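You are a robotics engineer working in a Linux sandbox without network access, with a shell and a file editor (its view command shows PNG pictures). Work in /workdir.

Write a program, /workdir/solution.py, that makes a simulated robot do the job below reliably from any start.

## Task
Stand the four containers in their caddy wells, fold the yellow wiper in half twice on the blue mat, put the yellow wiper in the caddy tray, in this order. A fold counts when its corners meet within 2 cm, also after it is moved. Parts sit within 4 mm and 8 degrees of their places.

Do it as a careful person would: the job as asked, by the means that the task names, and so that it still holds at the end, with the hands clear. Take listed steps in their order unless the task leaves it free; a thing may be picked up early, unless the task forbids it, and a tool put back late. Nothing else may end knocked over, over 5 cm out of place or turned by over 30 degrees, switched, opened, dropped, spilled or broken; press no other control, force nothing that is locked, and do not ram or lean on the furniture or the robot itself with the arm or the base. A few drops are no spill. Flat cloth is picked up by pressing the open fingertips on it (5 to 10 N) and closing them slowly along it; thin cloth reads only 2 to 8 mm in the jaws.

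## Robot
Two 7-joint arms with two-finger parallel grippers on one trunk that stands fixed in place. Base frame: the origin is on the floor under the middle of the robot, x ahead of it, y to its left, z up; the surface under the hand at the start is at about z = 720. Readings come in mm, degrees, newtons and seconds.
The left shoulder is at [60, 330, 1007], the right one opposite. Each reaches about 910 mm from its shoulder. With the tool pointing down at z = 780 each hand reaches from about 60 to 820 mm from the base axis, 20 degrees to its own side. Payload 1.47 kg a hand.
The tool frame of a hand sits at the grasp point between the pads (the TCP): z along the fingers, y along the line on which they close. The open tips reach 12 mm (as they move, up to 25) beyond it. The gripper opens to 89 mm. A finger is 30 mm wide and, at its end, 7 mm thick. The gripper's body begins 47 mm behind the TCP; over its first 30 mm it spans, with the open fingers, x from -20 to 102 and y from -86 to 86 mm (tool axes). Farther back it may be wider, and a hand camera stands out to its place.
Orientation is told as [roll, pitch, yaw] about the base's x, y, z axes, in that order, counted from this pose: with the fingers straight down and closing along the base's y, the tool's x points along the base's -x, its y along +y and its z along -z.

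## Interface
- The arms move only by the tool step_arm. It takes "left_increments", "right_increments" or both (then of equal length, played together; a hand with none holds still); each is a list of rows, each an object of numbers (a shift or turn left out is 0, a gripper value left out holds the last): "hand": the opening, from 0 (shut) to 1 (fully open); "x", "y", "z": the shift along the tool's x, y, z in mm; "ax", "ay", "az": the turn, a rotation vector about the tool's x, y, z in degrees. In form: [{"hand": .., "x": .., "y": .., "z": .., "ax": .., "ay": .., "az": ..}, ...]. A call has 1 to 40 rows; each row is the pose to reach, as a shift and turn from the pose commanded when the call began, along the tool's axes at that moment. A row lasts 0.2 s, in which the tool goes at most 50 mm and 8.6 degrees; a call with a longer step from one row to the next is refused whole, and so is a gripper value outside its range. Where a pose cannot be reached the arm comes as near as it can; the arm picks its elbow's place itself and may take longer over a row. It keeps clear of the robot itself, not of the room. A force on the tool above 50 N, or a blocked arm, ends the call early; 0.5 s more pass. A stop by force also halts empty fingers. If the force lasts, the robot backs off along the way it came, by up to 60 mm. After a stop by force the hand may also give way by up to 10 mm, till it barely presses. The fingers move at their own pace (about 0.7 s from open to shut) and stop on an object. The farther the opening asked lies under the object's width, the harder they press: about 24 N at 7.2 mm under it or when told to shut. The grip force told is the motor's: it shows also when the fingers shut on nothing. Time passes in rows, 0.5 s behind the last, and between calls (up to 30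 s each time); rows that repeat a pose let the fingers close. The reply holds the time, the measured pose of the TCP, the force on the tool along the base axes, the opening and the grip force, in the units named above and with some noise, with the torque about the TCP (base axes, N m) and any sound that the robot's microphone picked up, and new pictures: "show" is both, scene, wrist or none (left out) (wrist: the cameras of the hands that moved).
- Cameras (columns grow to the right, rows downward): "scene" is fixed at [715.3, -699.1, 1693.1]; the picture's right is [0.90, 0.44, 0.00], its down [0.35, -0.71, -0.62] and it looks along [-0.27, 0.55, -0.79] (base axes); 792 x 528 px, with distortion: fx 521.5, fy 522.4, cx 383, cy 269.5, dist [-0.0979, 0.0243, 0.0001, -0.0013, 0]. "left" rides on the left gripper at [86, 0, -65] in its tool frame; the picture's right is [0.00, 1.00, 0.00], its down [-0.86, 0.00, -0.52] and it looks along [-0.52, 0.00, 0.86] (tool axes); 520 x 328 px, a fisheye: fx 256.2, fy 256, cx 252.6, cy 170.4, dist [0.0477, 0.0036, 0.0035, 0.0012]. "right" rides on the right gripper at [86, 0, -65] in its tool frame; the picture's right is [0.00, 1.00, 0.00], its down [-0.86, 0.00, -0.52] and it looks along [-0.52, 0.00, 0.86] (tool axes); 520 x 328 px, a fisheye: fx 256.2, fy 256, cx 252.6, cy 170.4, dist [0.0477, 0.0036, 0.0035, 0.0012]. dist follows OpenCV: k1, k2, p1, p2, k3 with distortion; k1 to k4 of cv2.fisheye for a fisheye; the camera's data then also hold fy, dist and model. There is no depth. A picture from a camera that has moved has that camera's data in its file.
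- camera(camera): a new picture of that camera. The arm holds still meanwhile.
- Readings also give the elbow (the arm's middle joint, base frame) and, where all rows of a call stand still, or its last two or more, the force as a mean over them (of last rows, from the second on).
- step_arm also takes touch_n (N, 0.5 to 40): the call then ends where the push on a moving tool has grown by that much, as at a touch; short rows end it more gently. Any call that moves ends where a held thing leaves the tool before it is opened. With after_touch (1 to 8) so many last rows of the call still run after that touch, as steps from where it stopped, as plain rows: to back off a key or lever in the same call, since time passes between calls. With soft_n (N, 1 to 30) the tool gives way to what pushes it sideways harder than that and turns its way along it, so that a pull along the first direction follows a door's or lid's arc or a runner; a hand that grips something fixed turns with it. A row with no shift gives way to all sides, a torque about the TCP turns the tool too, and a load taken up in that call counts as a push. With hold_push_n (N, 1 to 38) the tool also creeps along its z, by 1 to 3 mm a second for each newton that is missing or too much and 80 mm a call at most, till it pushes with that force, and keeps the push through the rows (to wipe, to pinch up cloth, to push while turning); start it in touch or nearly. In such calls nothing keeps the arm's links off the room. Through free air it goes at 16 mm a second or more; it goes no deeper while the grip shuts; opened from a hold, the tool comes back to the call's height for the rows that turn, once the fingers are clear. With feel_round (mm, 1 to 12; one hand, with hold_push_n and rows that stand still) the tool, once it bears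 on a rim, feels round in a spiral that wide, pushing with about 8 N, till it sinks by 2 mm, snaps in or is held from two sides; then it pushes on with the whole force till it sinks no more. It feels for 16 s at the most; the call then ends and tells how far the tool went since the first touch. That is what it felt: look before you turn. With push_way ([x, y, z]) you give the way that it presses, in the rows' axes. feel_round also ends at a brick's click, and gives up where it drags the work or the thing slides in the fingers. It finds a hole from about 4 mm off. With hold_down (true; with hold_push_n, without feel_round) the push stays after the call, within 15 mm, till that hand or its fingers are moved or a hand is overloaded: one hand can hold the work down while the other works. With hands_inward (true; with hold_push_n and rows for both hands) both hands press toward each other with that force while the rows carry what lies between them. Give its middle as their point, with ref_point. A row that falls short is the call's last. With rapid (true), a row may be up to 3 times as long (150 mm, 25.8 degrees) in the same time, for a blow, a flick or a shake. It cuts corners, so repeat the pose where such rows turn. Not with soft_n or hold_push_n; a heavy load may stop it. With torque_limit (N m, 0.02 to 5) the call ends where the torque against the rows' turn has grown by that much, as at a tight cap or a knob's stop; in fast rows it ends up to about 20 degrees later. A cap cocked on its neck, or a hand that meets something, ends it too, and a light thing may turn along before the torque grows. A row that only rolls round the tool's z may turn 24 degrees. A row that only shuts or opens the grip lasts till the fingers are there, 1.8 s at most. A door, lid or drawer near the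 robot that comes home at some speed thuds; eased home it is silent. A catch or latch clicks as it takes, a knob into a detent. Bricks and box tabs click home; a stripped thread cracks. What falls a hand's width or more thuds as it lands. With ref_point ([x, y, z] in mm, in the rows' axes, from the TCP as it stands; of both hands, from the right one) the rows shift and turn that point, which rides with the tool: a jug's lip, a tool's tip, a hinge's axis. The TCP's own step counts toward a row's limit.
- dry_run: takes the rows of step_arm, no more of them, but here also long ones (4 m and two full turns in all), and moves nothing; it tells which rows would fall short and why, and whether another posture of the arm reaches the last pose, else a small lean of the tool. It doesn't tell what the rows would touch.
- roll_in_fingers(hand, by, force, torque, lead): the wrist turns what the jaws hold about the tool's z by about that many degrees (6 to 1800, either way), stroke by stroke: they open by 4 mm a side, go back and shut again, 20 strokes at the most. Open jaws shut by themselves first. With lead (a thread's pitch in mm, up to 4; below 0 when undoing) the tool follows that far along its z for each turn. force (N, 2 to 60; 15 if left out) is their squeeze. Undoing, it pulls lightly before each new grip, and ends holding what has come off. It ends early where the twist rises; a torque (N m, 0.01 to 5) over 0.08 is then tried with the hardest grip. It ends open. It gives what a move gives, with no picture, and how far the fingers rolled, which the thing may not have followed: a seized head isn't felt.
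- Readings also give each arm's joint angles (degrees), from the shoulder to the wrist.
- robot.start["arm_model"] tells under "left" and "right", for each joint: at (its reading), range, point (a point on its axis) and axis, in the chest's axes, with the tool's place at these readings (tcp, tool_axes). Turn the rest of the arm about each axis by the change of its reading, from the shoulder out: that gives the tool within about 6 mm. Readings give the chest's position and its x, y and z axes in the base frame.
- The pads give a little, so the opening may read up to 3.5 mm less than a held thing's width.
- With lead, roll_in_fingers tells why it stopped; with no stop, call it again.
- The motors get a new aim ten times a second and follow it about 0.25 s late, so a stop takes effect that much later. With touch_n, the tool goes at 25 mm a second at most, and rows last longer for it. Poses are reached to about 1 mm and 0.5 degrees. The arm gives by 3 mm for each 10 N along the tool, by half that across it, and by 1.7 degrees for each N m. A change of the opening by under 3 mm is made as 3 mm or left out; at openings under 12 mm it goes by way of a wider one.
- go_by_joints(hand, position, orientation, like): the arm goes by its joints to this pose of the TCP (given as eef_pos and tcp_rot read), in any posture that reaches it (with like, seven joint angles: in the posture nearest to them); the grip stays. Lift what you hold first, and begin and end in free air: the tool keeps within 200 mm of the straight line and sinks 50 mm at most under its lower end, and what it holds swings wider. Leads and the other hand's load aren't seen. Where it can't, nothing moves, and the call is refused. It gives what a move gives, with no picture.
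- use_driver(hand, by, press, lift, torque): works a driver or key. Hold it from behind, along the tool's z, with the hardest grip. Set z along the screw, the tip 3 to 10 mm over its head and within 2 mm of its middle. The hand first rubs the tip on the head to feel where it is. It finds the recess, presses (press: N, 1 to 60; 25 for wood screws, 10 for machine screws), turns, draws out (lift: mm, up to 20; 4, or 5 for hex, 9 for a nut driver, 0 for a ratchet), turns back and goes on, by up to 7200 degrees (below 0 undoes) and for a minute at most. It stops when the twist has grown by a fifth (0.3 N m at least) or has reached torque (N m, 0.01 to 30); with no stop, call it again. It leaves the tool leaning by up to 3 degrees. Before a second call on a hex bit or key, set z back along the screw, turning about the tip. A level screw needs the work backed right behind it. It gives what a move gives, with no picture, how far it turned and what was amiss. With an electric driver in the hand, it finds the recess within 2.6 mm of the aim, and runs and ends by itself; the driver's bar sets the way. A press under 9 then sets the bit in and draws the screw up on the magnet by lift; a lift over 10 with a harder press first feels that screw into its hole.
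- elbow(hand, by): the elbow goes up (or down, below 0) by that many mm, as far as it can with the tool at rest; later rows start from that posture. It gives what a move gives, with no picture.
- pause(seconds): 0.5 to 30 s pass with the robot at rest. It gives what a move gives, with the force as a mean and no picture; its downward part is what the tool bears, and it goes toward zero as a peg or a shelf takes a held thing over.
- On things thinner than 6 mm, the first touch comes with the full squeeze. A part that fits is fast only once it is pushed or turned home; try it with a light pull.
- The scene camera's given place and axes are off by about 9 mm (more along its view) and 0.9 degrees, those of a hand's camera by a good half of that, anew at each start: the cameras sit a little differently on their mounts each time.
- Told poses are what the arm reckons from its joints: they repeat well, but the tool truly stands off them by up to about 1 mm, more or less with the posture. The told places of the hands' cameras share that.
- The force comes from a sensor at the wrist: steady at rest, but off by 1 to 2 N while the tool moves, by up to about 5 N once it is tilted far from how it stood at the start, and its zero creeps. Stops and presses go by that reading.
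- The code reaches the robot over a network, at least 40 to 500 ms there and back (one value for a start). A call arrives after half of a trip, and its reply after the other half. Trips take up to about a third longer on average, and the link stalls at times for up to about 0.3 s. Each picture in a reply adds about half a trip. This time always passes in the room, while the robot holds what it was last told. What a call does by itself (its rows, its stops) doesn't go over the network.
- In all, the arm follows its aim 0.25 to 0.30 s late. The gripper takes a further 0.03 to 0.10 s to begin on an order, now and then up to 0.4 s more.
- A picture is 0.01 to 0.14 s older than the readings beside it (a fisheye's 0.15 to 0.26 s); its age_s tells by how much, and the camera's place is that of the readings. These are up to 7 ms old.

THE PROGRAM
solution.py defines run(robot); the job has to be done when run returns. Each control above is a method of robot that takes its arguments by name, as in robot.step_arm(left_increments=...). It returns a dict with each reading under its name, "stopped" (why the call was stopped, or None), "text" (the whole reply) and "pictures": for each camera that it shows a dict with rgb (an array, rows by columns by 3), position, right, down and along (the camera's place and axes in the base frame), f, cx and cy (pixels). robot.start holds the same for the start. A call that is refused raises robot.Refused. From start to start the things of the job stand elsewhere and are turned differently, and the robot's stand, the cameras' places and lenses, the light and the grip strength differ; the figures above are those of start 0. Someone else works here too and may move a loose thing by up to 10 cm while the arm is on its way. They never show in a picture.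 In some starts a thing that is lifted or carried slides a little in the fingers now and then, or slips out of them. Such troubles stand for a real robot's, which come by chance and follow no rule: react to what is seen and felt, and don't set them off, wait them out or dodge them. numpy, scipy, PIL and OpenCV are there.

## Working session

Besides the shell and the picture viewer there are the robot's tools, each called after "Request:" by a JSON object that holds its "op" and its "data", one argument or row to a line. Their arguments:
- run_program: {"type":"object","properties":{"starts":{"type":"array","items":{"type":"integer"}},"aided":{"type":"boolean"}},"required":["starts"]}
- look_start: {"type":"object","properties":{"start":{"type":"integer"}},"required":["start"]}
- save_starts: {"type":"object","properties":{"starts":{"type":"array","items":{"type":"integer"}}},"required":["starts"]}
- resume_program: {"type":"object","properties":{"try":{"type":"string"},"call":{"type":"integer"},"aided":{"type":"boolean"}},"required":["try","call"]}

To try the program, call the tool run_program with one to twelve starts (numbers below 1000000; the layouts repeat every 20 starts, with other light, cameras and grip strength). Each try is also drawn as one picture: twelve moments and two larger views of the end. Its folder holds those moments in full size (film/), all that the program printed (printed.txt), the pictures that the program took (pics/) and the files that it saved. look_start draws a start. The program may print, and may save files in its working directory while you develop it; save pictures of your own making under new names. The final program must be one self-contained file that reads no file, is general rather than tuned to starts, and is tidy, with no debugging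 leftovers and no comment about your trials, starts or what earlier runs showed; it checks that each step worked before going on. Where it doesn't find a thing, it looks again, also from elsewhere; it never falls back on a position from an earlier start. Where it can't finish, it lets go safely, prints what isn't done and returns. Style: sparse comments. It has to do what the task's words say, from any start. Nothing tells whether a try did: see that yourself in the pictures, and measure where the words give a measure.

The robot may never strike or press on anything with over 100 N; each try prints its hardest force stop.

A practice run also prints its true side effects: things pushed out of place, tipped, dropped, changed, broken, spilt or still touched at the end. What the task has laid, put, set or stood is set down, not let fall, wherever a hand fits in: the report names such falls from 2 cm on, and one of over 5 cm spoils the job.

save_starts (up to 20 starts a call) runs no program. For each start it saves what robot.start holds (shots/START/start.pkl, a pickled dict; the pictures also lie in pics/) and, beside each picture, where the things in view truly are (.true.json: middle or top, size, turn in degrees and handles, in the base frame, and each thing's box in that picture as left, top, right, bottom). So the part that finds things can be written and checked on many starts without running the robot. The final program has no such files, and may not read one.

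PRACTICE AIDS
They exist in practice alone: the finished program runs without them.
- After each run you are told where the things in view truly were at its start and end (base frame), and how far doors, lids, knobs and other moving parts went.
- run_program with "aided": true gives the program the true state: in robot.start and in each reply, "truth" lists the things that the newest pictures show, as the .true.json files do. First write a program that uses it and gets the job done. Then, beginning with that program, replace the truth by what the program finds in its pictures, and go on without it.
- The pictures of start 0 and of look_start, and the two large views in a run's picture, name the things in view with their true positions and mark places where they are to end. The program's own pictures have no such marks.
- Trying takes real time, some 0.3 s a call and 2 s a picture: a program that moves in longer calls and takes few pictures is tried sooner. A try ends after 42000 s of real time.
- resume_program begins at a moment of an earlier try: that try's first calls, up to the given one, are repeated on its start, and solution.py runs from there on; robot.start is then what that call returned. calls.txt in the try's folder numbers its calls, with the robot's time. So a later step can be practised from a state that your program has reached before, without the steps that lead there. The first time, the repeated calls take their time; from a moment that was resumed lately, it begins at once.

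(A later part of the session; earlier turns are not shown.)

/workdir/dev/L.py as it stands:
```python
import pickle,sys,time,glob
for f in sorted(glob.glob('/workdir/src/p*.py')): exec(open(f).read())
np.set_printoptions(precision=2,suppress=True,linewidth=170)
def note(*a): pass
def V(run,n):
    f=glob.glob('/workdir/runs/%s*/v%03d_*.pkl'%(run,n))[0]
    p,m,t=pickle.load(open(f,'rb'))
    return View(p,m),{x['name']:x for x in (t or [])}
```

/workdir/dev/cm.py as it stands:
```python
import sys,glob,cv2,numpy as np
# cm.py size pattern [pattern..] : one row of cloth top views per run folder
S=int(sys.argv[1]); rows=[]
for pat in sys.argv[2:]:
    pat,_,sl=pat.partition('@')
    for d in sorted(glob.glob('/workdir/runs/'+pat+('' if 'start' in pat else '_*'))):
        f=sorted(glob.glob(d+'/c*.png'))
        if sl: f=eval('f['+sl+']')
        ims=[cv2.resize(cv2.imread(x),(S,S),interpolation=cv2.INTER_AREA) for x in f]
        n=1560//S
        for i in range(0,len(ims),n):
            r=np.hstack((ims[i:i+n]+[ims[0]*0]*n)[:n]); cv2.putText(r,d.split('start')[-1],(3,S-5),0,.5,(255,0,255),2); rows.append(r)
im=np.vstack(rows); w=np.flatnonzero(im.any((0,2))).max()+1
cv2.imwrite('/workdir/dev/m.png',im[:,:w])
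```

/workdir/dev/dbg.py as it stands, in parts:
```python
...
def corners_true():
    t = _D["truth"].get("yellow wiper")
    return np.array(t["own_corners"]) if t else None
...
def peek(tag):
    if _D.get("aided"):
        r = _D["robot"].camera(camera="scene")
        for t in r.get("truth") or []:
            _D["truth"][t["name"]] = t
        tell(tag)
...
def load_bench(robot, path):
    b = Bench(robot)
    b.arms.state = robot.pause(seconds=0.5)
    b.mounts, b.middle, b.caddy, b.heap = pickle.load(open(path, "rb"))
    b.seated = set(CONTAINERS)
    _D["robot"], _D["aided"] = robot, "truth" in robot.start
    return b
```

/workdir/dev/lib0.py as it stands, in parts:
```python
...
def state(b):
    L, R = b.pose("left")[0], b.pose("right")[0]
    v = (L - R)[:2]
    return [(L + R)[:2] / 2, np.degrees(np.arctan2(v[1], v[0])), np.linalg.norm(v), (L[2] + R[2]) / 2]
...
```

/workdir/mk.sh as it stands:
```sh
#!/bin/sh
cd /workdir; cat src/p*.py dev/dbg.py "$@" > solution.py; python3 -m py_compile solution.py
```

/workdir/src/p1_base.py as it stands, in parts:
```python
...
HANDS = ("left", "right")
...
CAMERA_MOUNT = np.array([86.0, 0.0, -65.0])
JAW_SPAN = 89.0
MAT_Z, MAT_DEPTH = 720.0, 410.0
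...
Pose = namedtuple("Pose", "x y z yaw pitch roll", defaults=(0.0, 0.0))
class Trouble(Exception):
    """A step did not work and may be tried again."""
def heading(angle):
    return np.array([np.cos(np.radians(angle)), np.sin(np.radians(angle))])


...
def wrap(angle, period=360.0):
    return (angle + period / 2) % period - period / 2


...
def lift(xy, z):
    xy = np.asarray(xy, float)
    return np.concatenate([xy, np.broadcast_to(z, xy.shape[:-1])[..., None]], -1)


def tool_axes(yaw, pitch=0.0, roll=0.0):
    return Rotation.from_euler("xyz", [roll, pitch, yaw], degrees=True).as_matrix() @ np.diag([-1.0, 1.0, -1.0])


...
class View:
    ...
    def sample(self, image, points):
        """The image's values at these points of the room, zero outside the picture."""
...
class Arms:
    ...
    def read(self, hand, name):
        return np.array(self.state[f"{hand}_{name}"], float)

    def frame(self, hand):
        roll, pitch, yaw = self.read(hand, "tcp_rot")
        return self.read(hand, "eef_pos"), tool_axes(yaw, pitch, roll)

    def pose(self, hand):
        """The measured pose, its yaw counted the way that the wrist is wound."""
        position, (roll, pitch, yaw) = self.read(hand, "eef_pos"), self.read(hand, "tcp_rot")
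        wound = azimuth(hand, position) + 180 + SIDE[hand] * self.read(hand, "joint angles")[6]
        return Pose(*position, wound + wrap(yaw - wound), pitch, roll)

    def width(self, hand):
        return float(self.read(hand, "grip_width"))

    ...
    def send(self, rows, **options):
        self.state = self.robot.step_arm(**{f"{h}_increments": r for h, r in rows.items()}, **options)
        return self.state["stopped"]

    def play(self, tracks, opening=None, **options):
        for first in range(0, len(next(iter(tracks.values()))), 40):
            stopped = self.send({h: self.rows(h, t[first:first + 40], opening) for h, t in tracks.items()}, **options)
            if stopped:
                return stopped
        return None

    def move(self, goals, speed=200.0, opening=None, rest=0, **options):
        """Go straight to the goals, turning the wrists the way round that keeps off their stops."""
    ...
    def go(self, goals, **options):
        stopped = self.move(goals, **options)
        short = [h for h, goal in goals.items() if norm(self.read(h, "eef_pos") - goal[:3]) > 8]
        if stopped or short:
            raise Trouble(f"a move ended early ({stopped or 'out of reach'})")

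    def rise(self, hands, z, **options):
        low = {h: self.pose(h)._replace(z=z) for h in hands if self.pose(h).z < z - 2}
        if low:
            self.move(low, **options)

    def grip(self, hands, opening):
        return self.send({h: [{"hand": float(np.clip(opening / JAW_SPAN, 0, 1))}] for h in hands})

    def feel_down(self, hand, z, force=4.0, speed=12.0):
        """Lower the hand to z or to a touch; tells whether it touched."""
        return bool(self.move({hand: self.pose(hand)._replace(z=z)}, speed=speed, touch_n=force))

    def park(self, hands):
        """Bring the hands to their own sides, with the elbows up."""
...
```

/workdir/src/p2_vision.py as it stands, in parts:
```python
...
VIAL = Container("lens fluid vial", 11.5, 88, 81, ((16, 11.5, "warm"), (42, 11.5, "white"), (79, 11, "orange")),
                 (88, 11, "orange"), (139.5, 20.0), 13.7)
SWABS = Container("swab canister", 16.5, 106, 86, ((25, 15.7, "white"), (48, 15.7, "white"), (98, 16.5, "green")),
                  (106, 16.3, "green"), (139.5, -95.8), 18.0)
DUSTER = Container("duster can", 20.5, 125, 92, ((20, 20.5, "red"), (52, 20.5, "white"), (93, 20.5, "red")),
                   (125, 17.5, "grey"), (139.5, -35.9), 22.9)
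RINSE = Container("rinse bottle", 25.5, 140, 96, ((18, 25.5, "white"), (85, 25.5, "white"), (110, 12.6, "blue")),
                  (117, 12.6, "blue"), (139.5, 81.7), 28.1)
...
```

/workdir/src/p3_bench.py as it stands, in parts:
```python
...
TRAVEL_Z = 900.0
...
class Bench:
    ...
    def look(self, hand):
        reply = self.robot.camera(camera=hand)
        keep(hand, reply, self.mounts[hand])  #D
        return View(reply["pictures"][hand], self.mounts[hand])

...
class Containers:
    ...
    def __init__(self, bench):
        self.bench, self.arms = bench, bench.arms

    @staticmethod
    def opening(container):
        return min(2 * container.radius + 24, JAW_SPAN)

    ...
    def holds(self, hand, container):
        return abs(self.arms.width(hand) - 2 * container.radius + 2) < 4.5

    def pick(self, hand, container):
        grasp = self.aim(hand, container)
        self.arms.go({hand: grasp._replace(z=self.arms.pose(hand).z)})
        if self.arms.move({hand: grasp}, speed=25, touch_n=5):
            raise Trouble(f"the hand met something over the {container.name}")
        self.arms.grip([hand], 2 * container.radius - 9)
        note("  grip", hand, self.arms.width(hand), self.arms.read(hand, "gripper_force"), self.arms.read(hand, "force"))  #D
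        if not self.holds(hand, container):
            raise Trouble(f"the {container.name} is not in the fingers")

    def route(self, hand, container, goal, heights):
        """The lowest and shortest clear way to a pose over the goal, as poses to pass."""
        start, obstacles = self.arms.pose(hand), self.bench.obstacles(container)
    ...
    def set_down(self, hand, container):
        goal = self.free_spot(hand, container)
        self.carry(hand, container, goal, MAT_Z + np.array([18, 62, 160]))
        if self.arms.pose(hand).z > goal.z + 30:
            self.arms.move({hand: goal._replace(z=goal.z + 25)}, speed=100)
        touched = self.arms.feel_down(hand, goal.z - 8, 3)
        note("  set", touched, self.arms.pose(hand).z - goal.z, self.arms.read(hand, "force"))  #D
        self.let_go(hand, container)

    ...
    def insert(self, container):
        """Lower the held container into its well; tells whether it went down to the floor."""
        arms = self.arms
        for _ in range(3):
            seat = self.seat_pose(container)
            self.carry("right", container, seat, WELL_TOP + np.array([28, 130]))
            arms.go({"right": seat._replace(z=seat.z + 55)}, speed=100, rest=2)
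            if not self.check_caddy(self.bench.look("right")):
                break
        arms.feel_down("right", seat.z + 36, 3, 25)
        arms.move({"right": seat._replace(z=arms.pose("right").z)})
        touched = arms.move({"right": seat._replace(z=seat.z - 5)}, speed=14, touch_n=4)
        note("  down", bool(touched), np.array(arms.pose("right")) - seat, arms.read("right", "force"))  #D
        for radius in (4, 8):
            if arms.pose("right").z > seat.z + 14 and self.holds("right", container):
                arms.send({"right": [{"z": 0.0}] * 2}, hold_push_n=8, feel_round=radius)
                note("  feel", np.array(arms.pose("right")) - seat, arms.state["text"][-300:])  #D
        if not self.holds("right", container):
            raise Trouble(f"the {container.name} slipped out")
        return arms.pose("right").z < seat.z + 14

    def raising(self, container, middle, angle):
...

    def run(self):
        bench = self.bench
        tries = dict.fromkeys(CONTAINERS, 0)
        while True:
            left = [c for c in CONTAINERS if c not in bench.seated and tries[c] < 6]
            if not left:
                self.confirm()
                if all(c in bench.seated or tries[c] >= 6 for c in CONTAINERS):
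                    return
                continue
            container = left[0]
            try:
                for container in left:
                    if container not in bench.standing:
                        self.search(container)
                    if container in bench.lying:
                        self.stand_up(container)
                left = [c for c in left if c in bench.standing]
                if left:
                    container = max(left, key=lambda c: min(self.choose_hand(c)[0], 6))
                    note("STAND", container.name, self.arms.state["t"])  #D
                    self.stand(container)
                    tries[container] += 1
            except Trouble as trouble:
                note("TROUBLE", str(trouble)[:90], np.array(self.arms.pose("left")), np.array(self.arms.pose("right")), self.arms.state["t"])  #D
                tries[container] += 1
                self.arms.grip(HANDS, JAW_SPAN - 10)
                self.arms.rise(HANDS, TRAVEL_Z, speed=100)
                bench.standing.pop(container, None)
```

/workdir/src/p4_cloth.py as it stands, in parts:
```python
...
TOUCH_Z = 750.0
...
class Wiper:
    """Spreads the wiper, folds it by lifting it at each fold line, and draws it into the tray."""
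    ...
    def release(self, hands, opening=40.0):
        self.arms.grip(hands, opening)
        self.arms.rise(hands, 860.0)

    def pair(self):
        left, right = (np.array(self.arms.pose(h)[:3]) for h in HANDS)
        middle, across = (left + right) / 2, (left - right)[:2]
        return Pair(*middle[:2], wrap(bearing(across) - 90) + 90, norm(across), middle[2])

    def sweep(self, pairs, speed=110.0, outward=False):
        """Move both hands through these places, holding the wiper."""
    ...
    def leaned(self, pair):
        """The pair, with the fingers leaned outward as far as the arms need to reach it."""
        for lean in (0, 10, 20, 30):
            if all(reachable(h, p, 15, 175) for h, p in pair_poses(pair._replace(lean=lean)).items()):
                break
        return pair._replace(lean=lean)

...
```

View /workdir/dev/m.png

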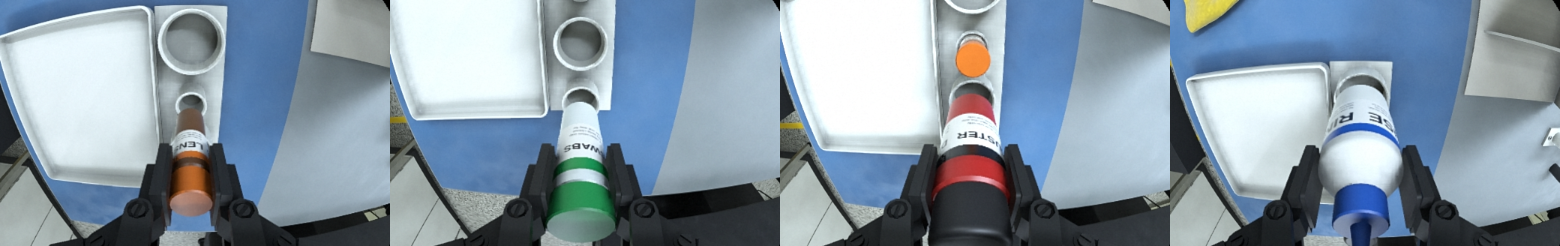

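```bash
cd /workdir && python3 - <<'E'
import re
p='src/p3_bench.py'; s=open(p).read()
s=s.replace('''        self.bench, self.arms = bench, bench.arms

    @staticmethod
    def opening''','''        self.bench, self.arms = bench, bench.arms
        self.gripped = None

    @staticmethod
    def opening''')
s=s.replace('''    def pick(self, hand, container):
''','''    def bands(self, hand, container):
        """The colours down the near side of the held container, 1 mm apart."""
        position, axes = self.arms.frame(hand)
        ring = container.radius * heading(np.arange(-30, 31, 10)).T
        depths = np.arange(container.height) + container.grasp - container.height
        view = self.bench.look(hand)
        return np.log(view.sample(view.rgb, position + np.array([lift(ring, d) for d in depths]) @ axes.T).mean(1) + 15)

    def sag(self, hand, container):
        """How far the container has slid down in the fingers since they took it."""
        now, count = self.bands(hand, container), container.height - 50
        changes = [now[shift:shift + count] - self.gripped[:count] for shift in range(46)]
        sag = np.argmin([np.abs(change - change.mean(0)).mean() for change in changes])
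        note("  sag", sag)  #D
        return sag

    def pick(self, hand, container):
''')
s=s.replace('''            raise Trouble(f"the {container.name} is not in the fingers")

    def route(''','''            raise Trouble(f"the {container.name} is not in the fingers")
        self.gripped = self.bands(hand, container)

    def route(''')
s=s.replace('''            if not self.holds(hand, container):
                raise Trouble(f"the {container.name} slipped out")

    def free_spot''','''            if not self.holds(hand, container) or pose is way[0] and self.sag(hand, container) > 12:
                raise Trouble(f"the {container.name} slipped")

    def free_spot''')
s=s.replace('''        if self.arms.pose(hand).z > goal.z + 30:
            self.arms.move({hand: goal._replace(z=goal.z + 25)}, speed=100)
        touched = self.arms.feel_down(hand, goal.z - 8, 3)
''','''        if self.arms.pose(hand).z > goal.z + 50:
            self.arms.move({hand: goal._replace(z=goal.z + 45)}, speed=100)
        touched = self.arms.feel_down(hand, goal.z - 8, 3)
''')
s=s.replace('''        for radius in (4, 8):
            if arms.pose("right").z > seat.z + 14 and self.holds("right", container):
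                arms.send({"right": [{"z": 0.0}] * 2}, hold_push_n=8, feel_round=radius)
                note("  feel", np.array(arms.pose("right")) - seat, arms.state["text"][-300:])  #D
        if not self.holds("right", container):
            raise Trouble(f"the {container.name} slipped out")
        return arms.pose("right").z < seat.z + 14
''','''        for radius in (4, 8, None):
            if not self.holds("right", container):
                raise Trouble(f"the {container.name} slipped")
            short = arms.pose("right").z - seat.z
            if short < 14 or short - self.sag("right", container) < 14:
                return True
            if radius:
                arms.send({"right": [{"z": 0.0}] * 2}, hold_push_n=8, feel_round=radius)
                note("  feel", np.array(arms.pose("right")) - seat, arms.state["text"][-300:])  #D
        return False
''')
s=s.replace('''    def run(self):
        bench = self.bench
        tries =''','''    def empty_hands(self):
        """Set down what a hand still holds, where it is, and come clear."""
        arms = self.arms
        for hand in HANDS:
            if arms.width(hand) > 15 and arms.read(hand, "gripper_force") > 5:
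                arms.feel_down(hand, MAT_Z + 28, 3, 25)
            arms.grip([hand], min(arms.width(hand) + 18, JAW_SPAN))
        arms.rise(HANDS, TRAVEL_Z, speed=100)

    def run(self):
        bench = self.bench
        tries =''')
s=s.replace('''                self.arms.grip(HANDS, JAW_SPAN - 10)
                self.arms.rise(HANDS, TRAVEL_Z, speed=100)
''','''                self.empty_hands()
''')
open(p,'w').write(s)
E
cat > dev/t_sag.py <<'E'
exec(open('/workdir/dev/L.py').read())
def bands(run,n,c):
    v,T=V(run,n); axes=tool_axes(270); position=np.array(v.picture['position'])-axes@CAMERA_MOUNT
    ring = c.radius * heading(np.arange(-30, 31, 10)).T
    depths = np.arange(c.height) + c.grasp - c.height
    return np.log(v.sample(v.rgb, position + np.array([lift(ring, d) for d in depths]) @ axes.T).mean(1) + 15)
def sag(a,b,c):
    count=c.height-50
    ch=[b[s:s+count]-a[:count] for s in range(46)]
    e=np.array([np.abs(x-x.mean(0)).mean() for x in ch]); return e.argmin(), e.min().round(2), np.sort(e[np.abs(np.arange(46)-e.argmin())>8])[0].round(2)
for n in (1,2,3): print(sag(bands('022_start13',21,DUSTER),bands('023',n,DUSTER),DUSTER))
for c,a,b in ((VIAL,11,11),(SWABS,14,16),(DUSTER,17,19),(RINSE,20,24)): print(c.name,sag(bands('022_start1/',a,c),bands('022_start4',b,c),c))
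E
sed -i "s#'/workdir/runs/%s\*/v%03d_\*.pkl'%(run,n)#('/workdir/runs/%s*/v%03d_*.pkl'%(run,n)).replace('/*/','/')#" dev/L.py; python3 dev/t_sag.py; grep -n "hang\|laid" runs/022_start5/log.txt | cut -c1-40; tail -32 runs/022_start5/calls.txt | tr '\n' ';'
```

```text
(np.int64(0), np.float32(0.01), np.float32(0.38))
(np.int64(34), np.float32(0.18), np.float32(0.37))
(np.int64(35), np.float32(0.15), np.float32(0.38))
lens fluid vial (np.int64(0), np.float32(0.02), np.float32(0.31))
swab canister (np.int64(2), np.float32(0.05), np.float32(0.29))
duster can (np.int64(0), np.float32(0.05), np.float32(0.35))
rinse bottle (np.int64(0), np.float32(0.08), np.float32(0.33))
74:  T hang [[435, -210, 979], [472, -70
75:  T laid [[385, -208, 721], [477, -72
81:  T hang [[428, -145, 1000], [443, -1
82:  T laid [[546, -144, 721], [389, -14
87:  T hang [[518, -149, 1007], [543, -1
88:  T laid [[545, -147, 721], [380, -14
192 345.6 s step_arm;193 345.8 s camera;194 352.3 s step_arm;195 352.5 s camera;196 354.2 s step_arm;197 356.2 s step_arm;198 357.6 s step_arm;199 359.5 s step_arm;200 360.6 s step_arm;201 364.2 s step_arm;202 364.4 s camera;203 368.8 s step_arm;204 370.2 s step_arm;205 372.1 s step_arm;206 379.9 s step_arm;207 381.3 s step_arm;208 382.9 s step_arm;209 385.0 s step_arm;210 386.0 s step_arm;211 387.0 s step_arm;212 387.9 s step_arm;213 388.9 s step_arm;214 389.2 s camera;215 396.4 s step_arm;216 396.6 s camera;217 398.4 s step_arm;218 400.3 s step_arm;219 402.4 s step_arm;220 404.4 s step_arm;221 405.7 s step_arm;222 410.1 s step_arm;223 410.3 s camera;
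```

```bash
cd /workdir && cat > dev/m3.py <<'E'
def shake(w, pattern, dz=None):
    arms = w.arms
    here = {h: arms.pose(h) for h in HANDS}
    dz = dz or [0] * len(pattern)
    st = arms.play({h: [p._replace(x=p.x + d, z=p.z + e) for d, e in zip(pattern, dz)] for h, p in here.items()}, rapid=True)
    note("shake", st, [arms.width(h) for h in HANDS], arms.state["t"])
def run(robot):
    b = load_bench(robot, "/workdir/runs/022_start5/bench.pkl")
    w = Wiper(b)
    peek("start")
    shake(w, [0, 70, 0, -70] * 4 + [0] * 6); peek("1.25Hz")
    shake(w, [50, -50] * 8 + [0] * 6); peek("2.5Hz")
    shake(w, [70, 70, -70, -70] * 4 + [0] * 6); peek("square")
    shake(w, [0] * 22, [0, -130, 0, 0] * 4 + [0] * 6); peek("vertical")
E
./mk.sh dev/m3.py
```

```text
(no output)
```

Request:
{"op": "resume_program", "data": {
  "try": "022_start5",
  "call": 214,
  "aided": true
}}

```text
start 5: the program ran to its end; ended at 419 s after 10 calls; force stops 0; side effects: wk wiper is still touched; picture: runs/024_start5/film.png
truly, at the start (base frame, mm): rinse bottle middle [411.0, 227.0, 790.0], turned -65.0 degrees; swab canister middle [332.0, 317.0, 773.0], turned 1.0 degrees; duster can middle [348.0, 412.0, 782.0], turned 9.0 degrees; lens fluid vial middle [419.0, 354.0, 764.0], turned 172.0 degrees; yellow wiper middle [429.0, -39.0, 734.0], its own corners [[459.0, 0.0, 721.0], [528.0, -42.0, 733.0], [341.0, -135.0, 721.0], [395.0, 35.0, 721.0]], 30% lying open; blue mat top [480.0, -30.0, 720.0], turned -90.0 degrees; caddy tray top [420.0, -340.0, 724.0], turned -90.0 degrees; wipe-down caddy middle [456.0, -340.0, 737.0], turned -90.0 degrees
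truly, at the end (base frame, mm): rinse bottle middle [561.0, -258.0, 794.0], turned -66.0 degrees; swab canister middle [560.0, -437.0, 777.0], turned 1.0 degrees; duster can middle [560.0, -377.0, 786.0], turned 19.0 degrees; lens fluid vial middle [560.0, -320.0, 768.0], turned -179.0 degrees; yellow wiper middle [517.0, -6.0, 929.0], its own corners [[518.0, -149.0, 1008.0], [540.0, -148.0, 802.0], [517.0, 133.0, 783.0], [527.0, 149.0, 1017.0]], 6% lying open; blue mat top [480.0, -30.0, 720.0], turned -90.0 degrees; caddy tray top [420.0, -340.0, 724.0], turned -90.0 degrees; laser line leaflet middle [791.0, -50.0, 853.0], turned 90.0 degrees; wipe-down caddy middle [456.0, -340.0, 737.0], turned -90.0 degrees
```

```bash
cd /workdir && cat runs/024_start5/log.txt | cut -c1-250
```

```text
  T start [[519, -149, 1007], [543, -133, 808], [518, 136, 781], [526, 150, 1017]] sides [201, 272, 237, 299] diag [364, 352] 0.08 wall 816
shake None [2.4, 2.7] 397.90
  T 1.25Hz [[520, -149, 1009], [516, -142, 805], [513, 135, 782], [528, 150, 1017]] sides [204, 278, 236, 299] diag [364, 361] 0.11 wall 856
shake None [2.4, 2.7] 406.10
  T 2.5Hz [[520, -149, 1009], [562, -138, 810], [535, 135, 783], [527, 150, 1018]] sides [204, 276, 236, 299] diag [363, 357] 0.11 wall 903
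shake None [2.4, 2.7] 413.10
  T square [[519, -149, 1008], [548, -147, 809], [578, 133, 790], [528, 150, 1018]] sides [201, 282, 234, 299] diag [361, 364] 0.18 wall 940
shake None [2.4, 2.7] 418.60
  T vertical [[517, -149, 1008], [542, -149, 803], [524, 133, 783], [527, 149, 1017]] sides [207, 283, 235, 298] diag [361, 367] 0.06 wall 973
```

```bash
cd /workdir && python3 - <<'E'
import cv2,numpy as np
ims=[]
for f in ("022_start5/c031","022_start5/c032","022_start13/c153"):
    im=cv2.imread('runs/%s.png'%f).astype(np.float32)
    g=im[...,1]; d=g/cv2.GaussianBlur(g,(0,0),12)
    ims.append(np.clip(im*(1+3*(d-1))[...,None],0,255).astype(np.uint8))
cv2.imwrite('dev/m.png',np.hstack(ims))
E
```

```text
<stdin>:5: RuntimeWarning: invalid value encountered in divide
<stdin>:6: RuntimeWarning: invalid value encountered in cast
```

View /workdir/dev/m.png

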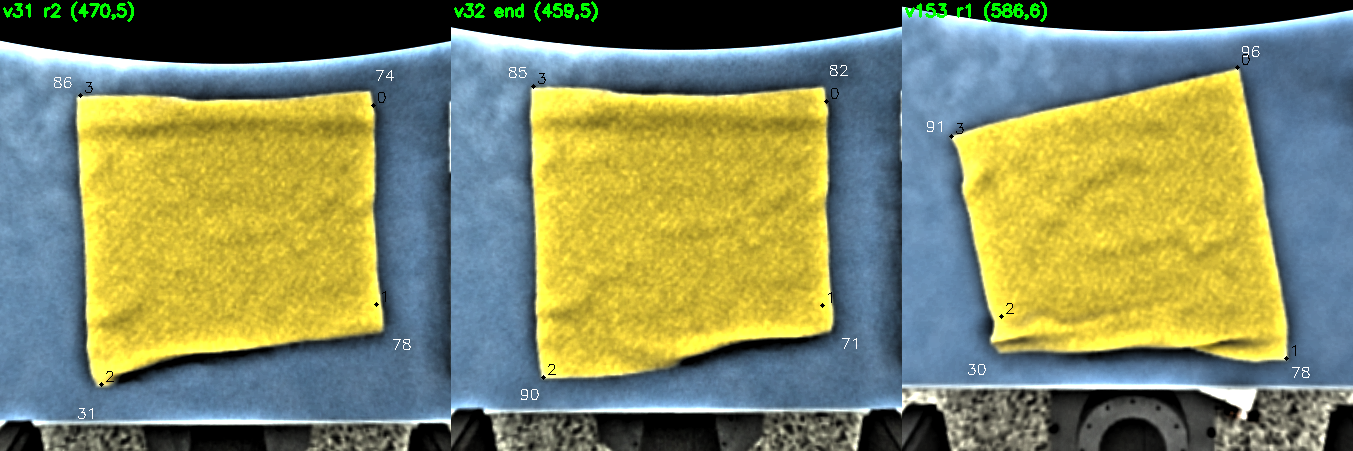

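```bash
cd /workdir && cat > dev/m3.py <<'E'
def run(robot):
    b = load_bench(robot, "/workdir/runs/022_start5/bench.pkl")
    w = Wiper(b); arms = b.arms
    hang = w.pair(); way = 1; centre = 420
    top = w.leaned(hang._replace(x=centre - way * 185, z=1030))
    low = hang._replace(x=centre + way * 105, z=775)
    w.sweep([hang, top, low._replace(x=low.x - way * 22), low, low._replace(x=low.x - way * 5, z=TOUCH_Z)])
    peek("laid")
    w.release(["right"], 40)
    C = corners_true()
    spot = C[1, :2] + [-12, 22]
    arms.go({"right": Pose(*spot, 860, 180)}, opening=0)
    arms.go({"right": Pose(*spot, 752, 180)})
    arms.send({"right": [{"hand": 0.0}] * 6}, hold_push_n=3, hold_down=True)
    note("press", np.array(arms.pose("right")), arms.read("right", "force"))
    peek("pressed")
    for k in range(4):
        p = arms.pose("left")
        st = arms.move({"left": p._replace(x=p.x + 22, y=p.y + 14, z=754)}, speed=40)
        note("pull", st, np.array(arms.pose("right")), arms.read("right", "force"), arms.read("left", "force"), arms.width("left"))
        peek("pulled")
    arms.rise(["right"], 860)
    w.spot = corners_true()[:, :2].mean(0)
    w.look("after", ["right"])
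E
./mk.sh dev/m3.py
```

```text
(no output)
```

Request:
{"op": "resume_program", "data": {
  "try": "022_start5",
  "call": 214,
  "aided": true
}}

```text
start 5: the program ran to its end; ended at 421 s after 21 calls; force stops 0; side effects: wk wiper is still touched; picture: runs/025_start5/film.png
truly, at the start (base frame, mm): rinse bottle middle [411.0, 227.0, 790.0], turned -65.0 degrees; swab canister middle [332.0, 317.0, 773.0], turned 1.0 degrees; duster can middle [348.0, 412.0, 782.0], turned 9.0 degrees; lens fluid vial middle [419.0, 354.0, 764.0], turned 172.0 degrees; yellow wiper middle [429.0, -39.0, 734.0], its own corners [[459.0, 0.0, 721.0], [528.0, -42.0, 733.0], [341.0, -135.0, 721.0], [395.0, 35.0, 721.0]], 30% lying open; blue mat top [480.0, -30.0, 720.0], turned -90.0 degrees; caddy tray top [420.0, -340.0, 724.0], turned -90.0 degrees; wipe-down caddy middle [456.0, -340.0, 737.0], turned -90.0 degrees
truly, at the end (base frame, mm): rinse bottle middle [561.0, -258.0, 794.0], turned -66.0 degrees; swab canister middle [560.0, -437.0, 777.0], turned 1.0 degrees; duster can middle [560.0, -377.0, 786.0], turned 19.0 degrees; lens fluid vial middle [560.0, -320.0, 768.0], turned -179.0 degrees; yellow wiper middle [507.0, 79.0, 724.0], its own corners [[597.0, -69.0, 721.0], [417.0, -54.0, 727.0], [380.0, 226.0, 721.0], [622.0, 206.0, 721.0]], 79% lying open; blue mat top [480.0, -30.0, 720.0], turned -90.0 degrees; caddy tray top [420.0, -340.0, 724.0], turned -90.0 degrees; laser line leaflet middle [791.0, -50.0, 853.0], turned 90.0 degrees; beam shield middle [920.0, 255.0, 775.0], turned 180.0 degrees; beam shield middle [970.0, 255.0, 775.0], turned 180.0 degrees; laser tube middle [968.0, 351.0, 745.0], turned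 -90.0 degrees; filter slide middle [1020.0, 255.0, 749.0], turned 180.0 degrees
```

```bash
cd /workdir && cat runs/025_start5/log.txt | cut -c1-250; python3 dev/cm.py 390 025
```

```text
  T laid [[513, -147, 721], [347, -140, 725], [281, 142, 721], [536, 149, 721]] sides [166, 290, 255, 297] diag [371, 345] 0.78 wall 49
press [ 335.2 -118.4  747.1  180.    -0.1    0. ] [-0.2  0.7  3. ]
  T pressed [[534, -140, 721], [348, -140, 721], [276, 141, 721], [536, 151, 721]] sides [186, 290, 260, 291] diag [381, 346] 0.81 wall 91
pull None [ 335.4 -118.6  747.1  180.    -0.1    0. ] [-0.3  0.4  3.3] [-0.6 -0.6 -0.5] 2.40
  T pulled [[535, -130, 721], [349, -141, 721], [291, 144, 721], [556, 164, 721]] sides [186, 291, 266, 295] diag [367, 369] 0.83 wall 102
pull None [ 335.7 -117.9  747.1  180.    -0.1   -0.1] [1.4 1.7 2.5] [-1.9 -1.9 -0.5] 2.40
  T pulled [[538, -114, 721], [349, -138, 721], [317, 142, 721], [578, 177, 721]] sides [191, 282, 263, 294] diag [338, 389] 0.78 wall 113
pull None [ 335.5 -118.1  747.   180.     0.    -0.1] [1.  1.9 2.8] [-1.7 -1.6 -0.7] 2.40
  T pulled [[538, -97, 721], [362, -120, 721], [341, 163, 721], [600, 192, 721]] sides [177, 284, 261, 296] diag [326, 392] 0.75 wall 125
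pull None [ 335.  -118.1  744.6  179.9   -0.2    0. ] [-2.1 -0.3  4.8] [-0.4 -0.1 -0.4] 2.40
  T pulled [[597, -69, 721], [417, -54, 727], [380, 226, 721], [622, 206, 721]] sides [181, 282, 243, 276] diag [366, 331] 0.79 wall 137
  T v1 after [[597, -69, 721], [417, -54, 727], [380, 226, 721], [622, 206, 721]] sides [181, 282, 243, 276] diag [366, 331] 0.79 wall 164
```

View /workdir/dev/m.png

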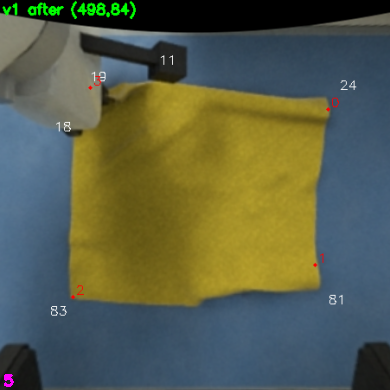

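```bash
cd /workdir && cat > dev/x1.py <<'E'
def lay(w, way, centre):
    arms = w.arms
    hang = w.pair()
    top = w.leaned(hang._replace(x=centre - way * 185, z=1030))
    low = hang._replace(x=centre + way * 105, z=775)
    w.sweep([hang, top, low._replace(x=low.x - way * 22), low, low._replace(x=low.x - way * 5, z=TOUCH_Z)])
    peek("laid")
    w.release(HANDS, 40)
def iron(w, start, direction, length, force, opening=0):
    arms = w.arms
    d = heading(direction)
    sweeper = "right" if wrap(direction - 90) < -90 or wrap(direction - 90) >= 90 or abs(wrap(direction - 180)) < 1 else "left"
    pin = "left" if sweeper == "right" else "right"
    poses = {sweeper: Pose(*start, 860, direction + 180), pin: Pose(*(start - 125 * d), 860, direction)}
    arms.go(poses, opening=opening)
    arms.go({h: p._replace(z=752) for h, p in poses.items()})
    arms.send({pin: [{"hand": opening / 89}] * 6}, hold_push_n=8, hold_down=True)
    arms.send({sweeper: [{"hand": opening / 89}] * 6}, hold_push_n=force)
    for k in range(4):
        p = arms.pose(sweeper)
        st = arms.move({sweeper: p._replace(x=p.x + d[0] * length / 4, y=p.y + d[1] * length / 4)}, speed=40, hold_push_n=force)
        note("sweep", st, np.array(arms.pose(sweeper)), arms.read(sweeper, "force"), arms.read(pin, "force"))
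        peek("swept")
    arms.rise(HANDS, 860)
E
cat > dev/m3.py <<'E'
def run(robot):
    b = load_bench(robot, "/workdir/runs/022_start5/bench.pkl")
    w = Wiper(b); arms = b.arms
    lay(w, 1, 490)
    w.spot = np.array([490, 0.]); w.look("laid")
    C = corners_true()
    iron(w, C[1, :2] + [30, 30], 205, 140, 2)
    w.look("after")
E
./mk.sh dev/x1.py dev/m3.py
```

```text
(no output)
```

Request:
{"op": "resume_program", "data": {
  "try": "022_start5",
  "call": 214,
  "aided": true
}}

```text
start 5: the program ran to its end; ended at 448 s after 31 calls; force stops 0; side effects: none; picture: runs/026_start5/film.png
truly, at the start (base frame, mm): rinse bottle middle [411.0, 227.0, 790.0], turned -65.0 degrees; swab canister middle [332.0, 317.0, 773.0], turned 1.0 degrees; duster can middle [348.0, 412.0, 782.0], turned 9.0 degrees; lens fluid vial middle [419.0, 354.0, 764.0], turned 172.0 degrees; yellow wiper middle [429.0, -39.0, 734.0], its own corners [[459.0, 0.0, 721.0], [528.0, -42.0, 733.0], [341.0, -135.0, 721.0], [395.0, 35.0, 721.0]], 30% lying open; blue mat top [480.0, -30.0, 720.0], turned -90.0 degrees; caddy tray top [420.0, -340.0, 724.0], turned -90.0 degrees; wipe-down caddy middle [456.0, -340.0, 737.0], turned -90.0 degrees
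truly, at the end (base frame, mm): rinse bottle middle [561.0, -258.0, 794.0], turned -66.0 degrees; swab canister middle [560.0, -437.0, 777.0], turned 1.0 degrees; duster can middle [560.0, -377.0, 786.0], turned 19.0 degrees; lens fluid vial middle [560.0, -320.0, 768.0], turned -179.0 degrees; yellow wiper middle [586.0, 35.0, 731.0], its own corners [[737.0, 61.0, 745.0], [657.0, 120.0, 733.0], [429.0, -14.0, 721.0], [573.0, 86.0, 721.0]], 33% lying open; blue mat top [480.0, -30.0, 720.0], turned -90.0 degrees; caddy tray top [420.0, -340.0, 724.0], turned -90.0 degrees; laser line leaflet middle [791.0, -50.0, 853.0], turned 90.0 degrees
```

```bash
cd /workdir && cat runs/026_start5/log.txt | cut -c1-250; cat > dev/m3.py <<'E'
def run(robot):
    b = load_bench(robot, "/workdir/runs/022_start5/bench.pkl")
    w = Wiper(b); arms = b.arms
    lay(w, -1, 440)
    w.spot = np.array([440, 0.]); w.look("laid")
    C = corners_true()
    iron(w, C[1, :2] + [-30, 30], -25, 140, 2)
    w.look("after")
E
./mk.sh dev/x1.py dev/m3.py
```

```text
  T laid [[584, -147, 721], [416, -137, 721], [354, 144, 721], [606, 149, 721]] sides [168, 288, 252, 297] diag [371, 343] 0.79 wall 49
  T v1 laid [[603, -147, 721], [415, -137, 723], [354, 144, 721], [628, 135, 721]] sides [188, 288, 274, 283] diag [383, 345] 0.82 wall 68
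sweep None [ 413.4 -121.   746.1  385.    -0.1    0.1] [2.  1.9 2.2] [-1.7  1.   8.3]
  T swept [[599, -151, 721], [397, -147, 721], [347, 126, 721], [623, 134, 721]] sides [202, 278, 276, 286] diag [374, 361] 0.83 wall 114
sweep None [ 386.  -134.8  747.   384.9   -0.9    0.1] [ 9.6  4.9 -0.4] [-7.8 -2.8  8.9]
  T swept [[568, -155, 721], [374, -159, 721], [328, 96, 721], [613, 129, 721]] sides [194, 259, 287, 288] diag [347, 374] 0.80 wall 130
sweep None [ 364.1 -145.6  747.6  384.5   -2.5    0.1] [22.8  9.6 -0.1] [-21.3  -8.7   8.2]
  T swept [[542, -157, 721], [355, -167, 721], [305, 67, 721], [585, 126, 721]] sides [187, 239, 286, 286] diag [326, 372] 0.77 wall 144
sweep None [ 342.6 -156.4  750.7  384.2   -4.4    0.1] [38.5 15.6 -1.5] [-37.1 -14.    9.8]
  T swept [[518, -162, 721], [338, -176, 721], [286, 50, 721], [564, 117, 721]] sides [181, 232, 286, 283] diag [314, 370] 0.76 wall 158
  T v2 after [[737, 61, 745], [657, 120, 733], [429, -14, 721], [573, 86, 721]] sides [100, 265, 175, 168] diag [318, 91] 0.33 wall 190
  T v3 after [[737, 61, 745], [657, 120, 733], [429, -14, 721], [573, 86, 721]] sides [100, 265, 175, 168] diag [318, 91] 0.33 wall 192
  T v4 after [[737, 61, 745], [657, 120, 733], [429, -14, 721], [573, 86, 721]] sides [100, 265, 175, 168] diag [318, 91] 0.33 wall 195
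```

Request:
{"op": "resume_program", "data": {
  "try": "022_start5",
  "call": 214,
  "aided": true
}}

```text
start 5: the program crashed; ended at 412 s after 10 calls; force stops 0; side effects: none; picture: runs/027_start5/film.png
truly, at the start (base frame, mm): rinse bottle middle [411.0, 227.0, 790.0], turned -65.0 degrees; swab canister middle [332.0, 317.0, 773.0], turned 1.0 degrees; duster can middle [348.0, 412.0, 782.0], turned 9.0 degrees; lens fluid vial middle [419.0, 354.0, 764.0], turned 172.0 degrees; yellow wiper middle [429.0, -39.0, 734.0], its own corners [[459.0, 0.0, 721.0], [528.0, -42.0, 733.0], [341.0, -135.0, 721.0], [395.0, 35.0, 721.0]], 30% lying open; blue mat top [480.0, -30.0, 720.0], turned -90.0 degrees; caddy tray top [420.0, -340.0, 724.0], turned -90.0 degrees; wipe-down caddy middle [456.0, -340.0, 737.0], turned -90.0 degrees
truly, at the end (base frame, mm): rinse bottle middle [561.0, -258.0, 794.0], turned -66.0 degrees; swab canister middle [560.0, -437.0, 777.0], turned 1.0 degrees; duster can middle [560.0, -377.0, 786.0], turned 19.0 degrees; lens fluid vial middle [560.0, -320.0, 768.0], turned -179.0 degrees; yellow wiper middle [423.0, -6.0, 723.0], its own corners [[339.0, -148.0, 723.0], [540.0, -149.0, 741.0], [565.0, 135.0, 721.0], [369.0, 135.0, 723.0]], 77% lying open; blue mat top [480.0, -30.0, 720.0], turned -90.0 degrees; caddy tray top [420.0, -340.0, 724.0], turned -90.0 degrees; wipe-down caddy middle [456.0, -340.0, 737.0], turned -90.0 degrees; laser line leaflet middle [791.0, -50.0, 853.0], turned 90.0 degrees
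Traceback (most recent call last):
  File "solution.py", line 1420, in run
    iron(w, C[1, :2] + [-30, 30], -25, 140, 2)
    ~~~~^^^^^^^^^^^^^^^^^^^^^^^^^^^^^^^^^^^^^^
  File "solution.py", line 1404, in iron
    arms.go(poses, opening=opening)
    ~~~~~~~^^^^^^^^^^^^^^^^^^^^^^^^
  File "solution.py", line 195, in go
    raise Trouble(f"a move ended early ({stopped or 'out of reach'})")
<run_path>.Trouble: a move ended early (out of reach)
```

```bash
cd /workdir && cat runs/027_start5/log.txt | cut -c1-250; python3 dev/cm.py 390 026 027
```

```text
  T laid [[335, -148, 722], [540, -149, 741], [566, 134, 721], [356, 144, 722]] sides [206, 285, 210, 293] diag [365, 347] 0.77 wall 39
  T v1 laid [[339, -148, 723], [540, -149, 741], [565, 135, 721], [369, 135, 723]] sides [202, 286, 196, 285] diag [362, 332] 0.77 wall 55
```

View /workdir/dev/m.png

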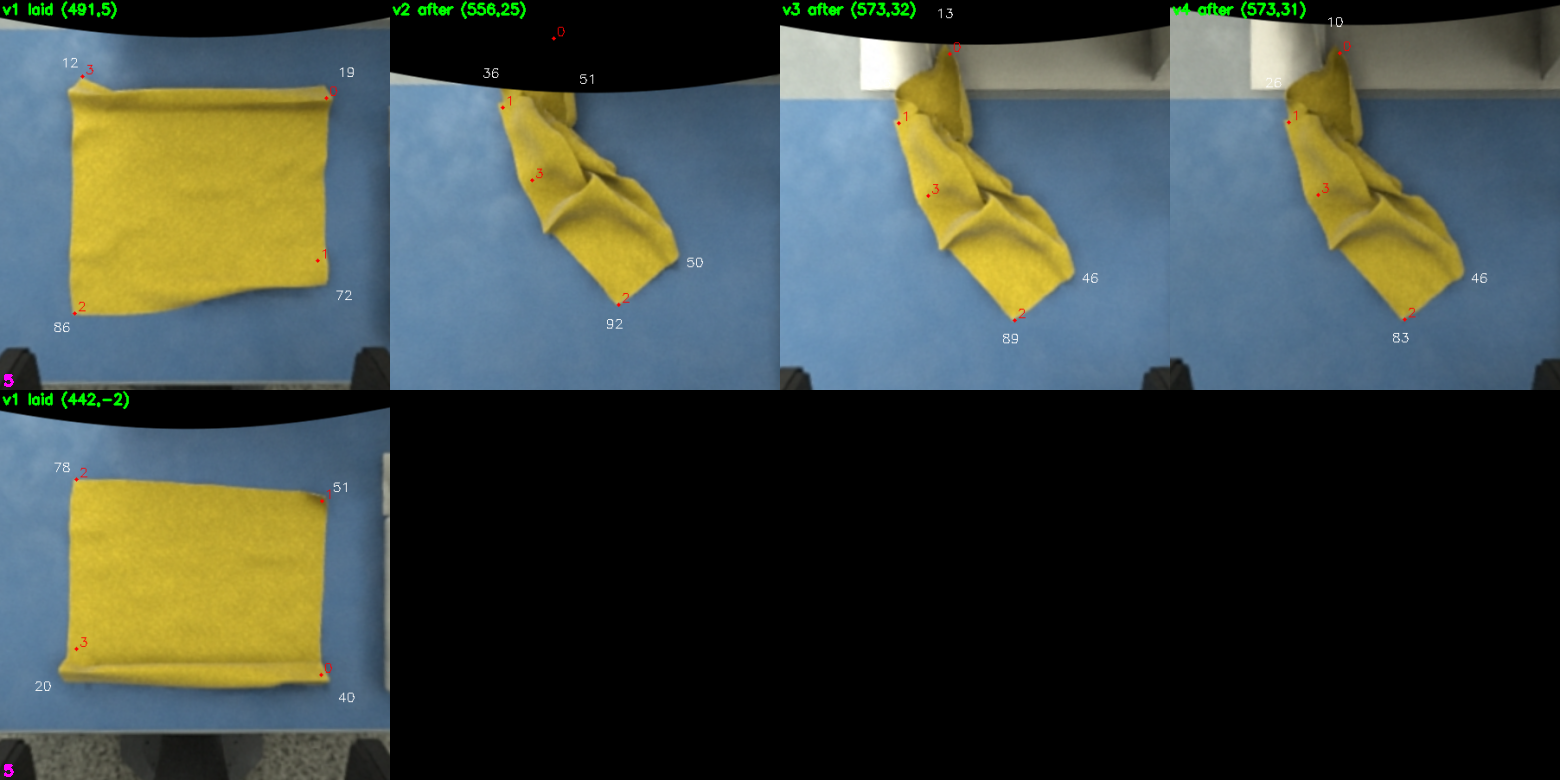

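```bash
cd /workdir && awk '$4=="camera"{printf "%s(%s) ",$1,$2}' runs/022_start6/calls.txt | tr ' ' '\n' | tail -12 | tr '\n' ' '
cat > dev/m3.py <<'E'
def try_pinch(w, hand, pose, opening, force):
    arms = w.arms
    arms.go({hand: pose._replace(z=800.0)}, opening=opening)
    arms.go({hand: pose._replace(z=754.0)}, speed=80)
    arms.send({hand: [{"hand": opening / 89}] * 8}, hold_push_n=force)
    z0, f0 = arms.pose(hand).z, arms.read(hand, "force")
    ramp = list(np.arange(opening - 9, 13, -9)) + [0.0]
    arms.send({hand: [{"hand": float(x / JAW_SPAN)} for x in ramp]}, hold_push_n=force)
    note("pinch", opening, force, "z", z0, f0, "->", arms.pose(hand).z, arms.read(hand, "force"), "width", arms.width(hand))
    arms.move({hand: pose._replace(z=800.0)}, speed=100)
    peek("lifted")
    arms.move({hand: pose._replace(z=752.0)}, speed=100)
    w.release([hand], opening)
    peek("released")
def run(robot):
    b = load_bench(robot, "/workdir/runs/022_start6/bench.pkl")
    w = Wiper(b); arms = b.arms
    arms.park(["left"])
    peek("start")
    for opening, force, spot in ((30, 1, (485, -100)), (44, 1.5, (440, -105)), (30, 3, (490, -40)), (20, 7, (400, -100))):
        try_pinch(w, "right", Pose(*spot, 750, 180), opening, force)
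E
./mk.sh dev/m3.py
```

```text
106(178.1) 108(184.2) 111(189.1) 122(221.9) 124(223.8) 134(246.5) 136(253.7) 143(266.0) 145(267.8) 156(291.7) 162(299.1) 176(333.9) 
```

Request:
{"op": "resume_program", "data": {
  "try": "022_start6",
  "call": 145,
  "aided": true
}}

```text
start 6: the program ran to its end; ended at 333 s after 43 calls; force stops 0; side effects: none; picture: runs/028_start6/film.png
truly, at the start (base frame, mm): rinse bottle middle [402.0, 107.0, 790.0], turned -30.0 degrees; swab canister middle [481.0, 242.0, 773.0], turned 169.0 degrees; duster can middle [234.0, 170.0, 782.0], turned 155.0 degrees; lens fluid vial middle [296.0, 182.0, 764.0], turned -133.0 degrees; yellow wiper middle [373.0, -86.0, 734.0], its own corners [[412.0, -49.0, 721.0], [462.0, -110.0, 733.0], [278.0, -150.0, 721.0], [330.0, -8.0, 721.0]], 30% lying open; blue mat top [430.0, -80.0, 720.0], turned -90.0 degrees; caddy tray top [370.0, -390.0, 724.0], turned -90.0 degrees; wipe-down caddy middle [406.0, -390.0, 737.0], turned -90.0 degrees; laser line leaflet middle [741.0, -100.0, 853.0], turned 90.0 degrees
truly, at the end (base frame, mm): rinse bottle middle [511.0, -308.0, 794.0], turned -30.0 degrees; swab canister middle [510.0, -487.0, 777.0], turned 169.0 degrees; duster can middle [511.0, -428.0, 786.0], turned 155.0 degrees; lens fluid vial middle [511.0, -372.0, 768.0], turned -63.0 degrees; yellow wiper middle [450.0, -31.0, 726.0], its own corners [[524.0, -132.0, 721.0], [280.0, -124.0, 725.0], [546.0, -90.0, 721.0], [537.0, 143.0, 721.0]], 48% lying open; blue mat top [430.0, -80.0, 720.0], turned -90.0 degrees; caddy tray top [370.0, -391.0, 724.0], turned -90.0 degrees; wipe-down caddy middle [406.0, -391.0, 737.0], turned -90.0 degrees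; laser line leaflet middle [741.0, -100.0, 853.0], turned 90.0 degrees
```

```bash
cd /workdir && cat runs/028_start6/log.txt | cut -c1-200
```

```text
  T start [[516, -130, 721], [278, -126, 725], [541, -94, 721], [537, 138, 721]] sides [238, 265, 232, 269] diag [44, 370] 0.47 wall 545
pinch 30 1 z 753.00 [ 0.4 -0.1  0.3] -> 751.80 [0.4 0.2 0.6] width 0.00
  T lifted [[516, -130, 721], [278, -126, 725], [541, -94, 721], [537, 138, 721]] sides [238, 265, 232, 269] diag [44, 370] 0.48 wall 566
  T released [[516, -130, 721], [278, -126, 725], [541, -94, 721], [537, 138, 721]] sides [238, 265, 232, 269] diag [44, 370] 0.48 wall 575
pinch 44 1.50 z 749.70 [0.4 0.  0.4] -> 748.70 [0.3 0.2 0.6] width 0.00
  T lifted [[516, -130, 721], [278, -126, 725], [541, -94, 721], [537, 138, 721]] sides [238, 265, 232, 269] diag [44, 370] 0.48 wall 592
  T released [[516, -130, 721], [278, -126, 725], [541, -94, 721], [537, 138, 721]] sides [238, 265, 232, 269] diag [44, 370] 0.48 wall 598
pinch 30 3 z 746.70 [-0.5 -0.1  3.5] -> 746.40 [ 0.1 -0.1  3.2] width 1.10
  T lifted [[523, -131, 721], [281, -128, 725], [546, -90, 721], [536, 142, 721]] sides [242, 268, 232, 273] diag [47, 371] 0.49 wall 642
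  T released [[523, -131, 721], [281, -128, 725], [546, -90, 721], [536, 142, 721]] sides [242, 268, 232, 273] diag [47, 371] 0.49 wall 649
pinch 20 7 z 747.00 [-0.3 -0.1  6. ] -> 746.50 [ 1.  -1.1  5.6] width 0.40
  T lifted [[524, -132, 721], [280, -125, 725], [546, -90, 721], [537, 143, 721]] sides [244, 268, 233, 275] diag [47, 371] 0.48 wall 704
  T released [[524, -132, 721], [280, -124, 725], [546, -90, 721], [537, 143, 721]] sides [244, 268, 233, 275] diag [47, 371] 0.48 wall 712
```

```bash
cd /workdir && cat > dev/m3.py <<'E'
def try_pinch(w, hand, pose, opening, force, up):
    arms = w.arms
    arms.go({hand: pose._replace(z=800.0)}, opening=opening)
    arms.go({hand: pose._replace(z=749.0)}, speed=80)
    arms.send({hand: [{"hand": opening / 89}] * 8}, hold_push_n=force)
    z0, f0 = arms.pose(hand).z, arms.read(hand, "force")
    ramp = list(np.arange(opening - 9, 13, -9)) + [0.0]
    if up:
        arms.send({hand: [{"hand": opening / 89, "z": -up}] + [{"hand": float(x / JAW_SPAN), "z": -up} for x in ramp]})
    else:
        arms.send({hand: [{"hand": float(x / JAW_SPAN)} for x in ramp]}, hold_push_n=force)
    note("pinch", opening, force, up, "z", z0, f0, "->", arms.pose(hand).z, arms.read(hand, "force"), "width", arms.width(hand))
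    if arms.width(hand) > 0.3:
        arms.move({hand: pose._replace(z=850.0)}, speed=100)
        peek("lifted")
        arms.move({hand: pose._replace(z=752.0)}, speed=100)
        w.release([hand], opening)
        peek("released")
def run(robot):
    b = load_bench(robot, "/workdir/runs/022_start6/bench.pkl")
    w = Wiper(b); arms = b.arms
    peek("start")
    for opening, force, up, spot in ((44, 3, 2.5, (480, -95)), (44, 3, 1.5, (480, -95)), (44, 2, 0, (470, -85))):
        try_pinch(w, "right", Pose(*spot, 750, 180), opening, force, up)
    w.look("end", ["right"])
E
sed -i 's/    peek("start")/    arms.park(["left"]); peek("start")/' dev/m3.py; ./mk.sh dev/m3.py
```

```text
(no output)
```

Request:
{"op": "resume_program", "data": {
  "try": "022_start6",
  "call": 145,
  "aided": true
}}

```text
start 6: the program ran to its end; ended at 329 s after 38 calls; force stops 0; side effects: none; picture: runs/029_start6/film.png
truly, at the start (base frame, mm): rinse bottle middle [402.0, 107.0, 790.0], turned -30.0 degrees; swab canister middle [481.0, 242.0, 773.0], turned 169.0 degrees; duster can middle [234.0, 170.0, 782.0], turned 155.0 degrees; lens fluid vial middle [296.0, 182.0, 764.0], turned -133.0 degrees; yellow wiper middle [373.0, -86.0, 734.0], its own corners [[412.0, -49.0, 721.0], [462.0, -110.0, 733.0], [278.0, -150.0, 721.0], [330.0, -8.0, 721.0]], 30% lying open; blue mat top [430.0, -80.0, 720.0], turned -90.0 degrees; caddy tray top [370.0, -390.0, 724.0], turned -90.0 degrees; wipe-down caddy middle [406.0, -390.0, 737.0], turned -90.0 degrees; laser line leaflet middle [741.0, -100.0, 853.0], turned 90.0 degrees
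truly, at the end (base frame, mm): rinse bottle middle [511.0, -308.0, 794.0], turned -30.0 degrees; swab canister middle [510.0, -487.0, 777.0], turned 169.0 degrees; duster can middle [511.0, -428.0, 786.0], turned 155.0 degrees; lens fluid vial middle [511.0, -372.0, 768.0], turned -63.0 degrees; yellow wiper middle [469.0, -80.0, 731.0], its own corners [[507.0, -118.0, 721.0], [440.0, -210.0, 721.0], [554.0, -97.0, 725.0], [555.0, 49.0, 721.0]], 31% lying open; blue mat top [430.0, -80.0, 720.0], turned -90.0 degrees; caddy tray top [370.0, -391.0, 724.0], turned -90.0 degrees; laser line leaflet middle [741.0, -100.0, 853.0], turned 90.0 degrees
```

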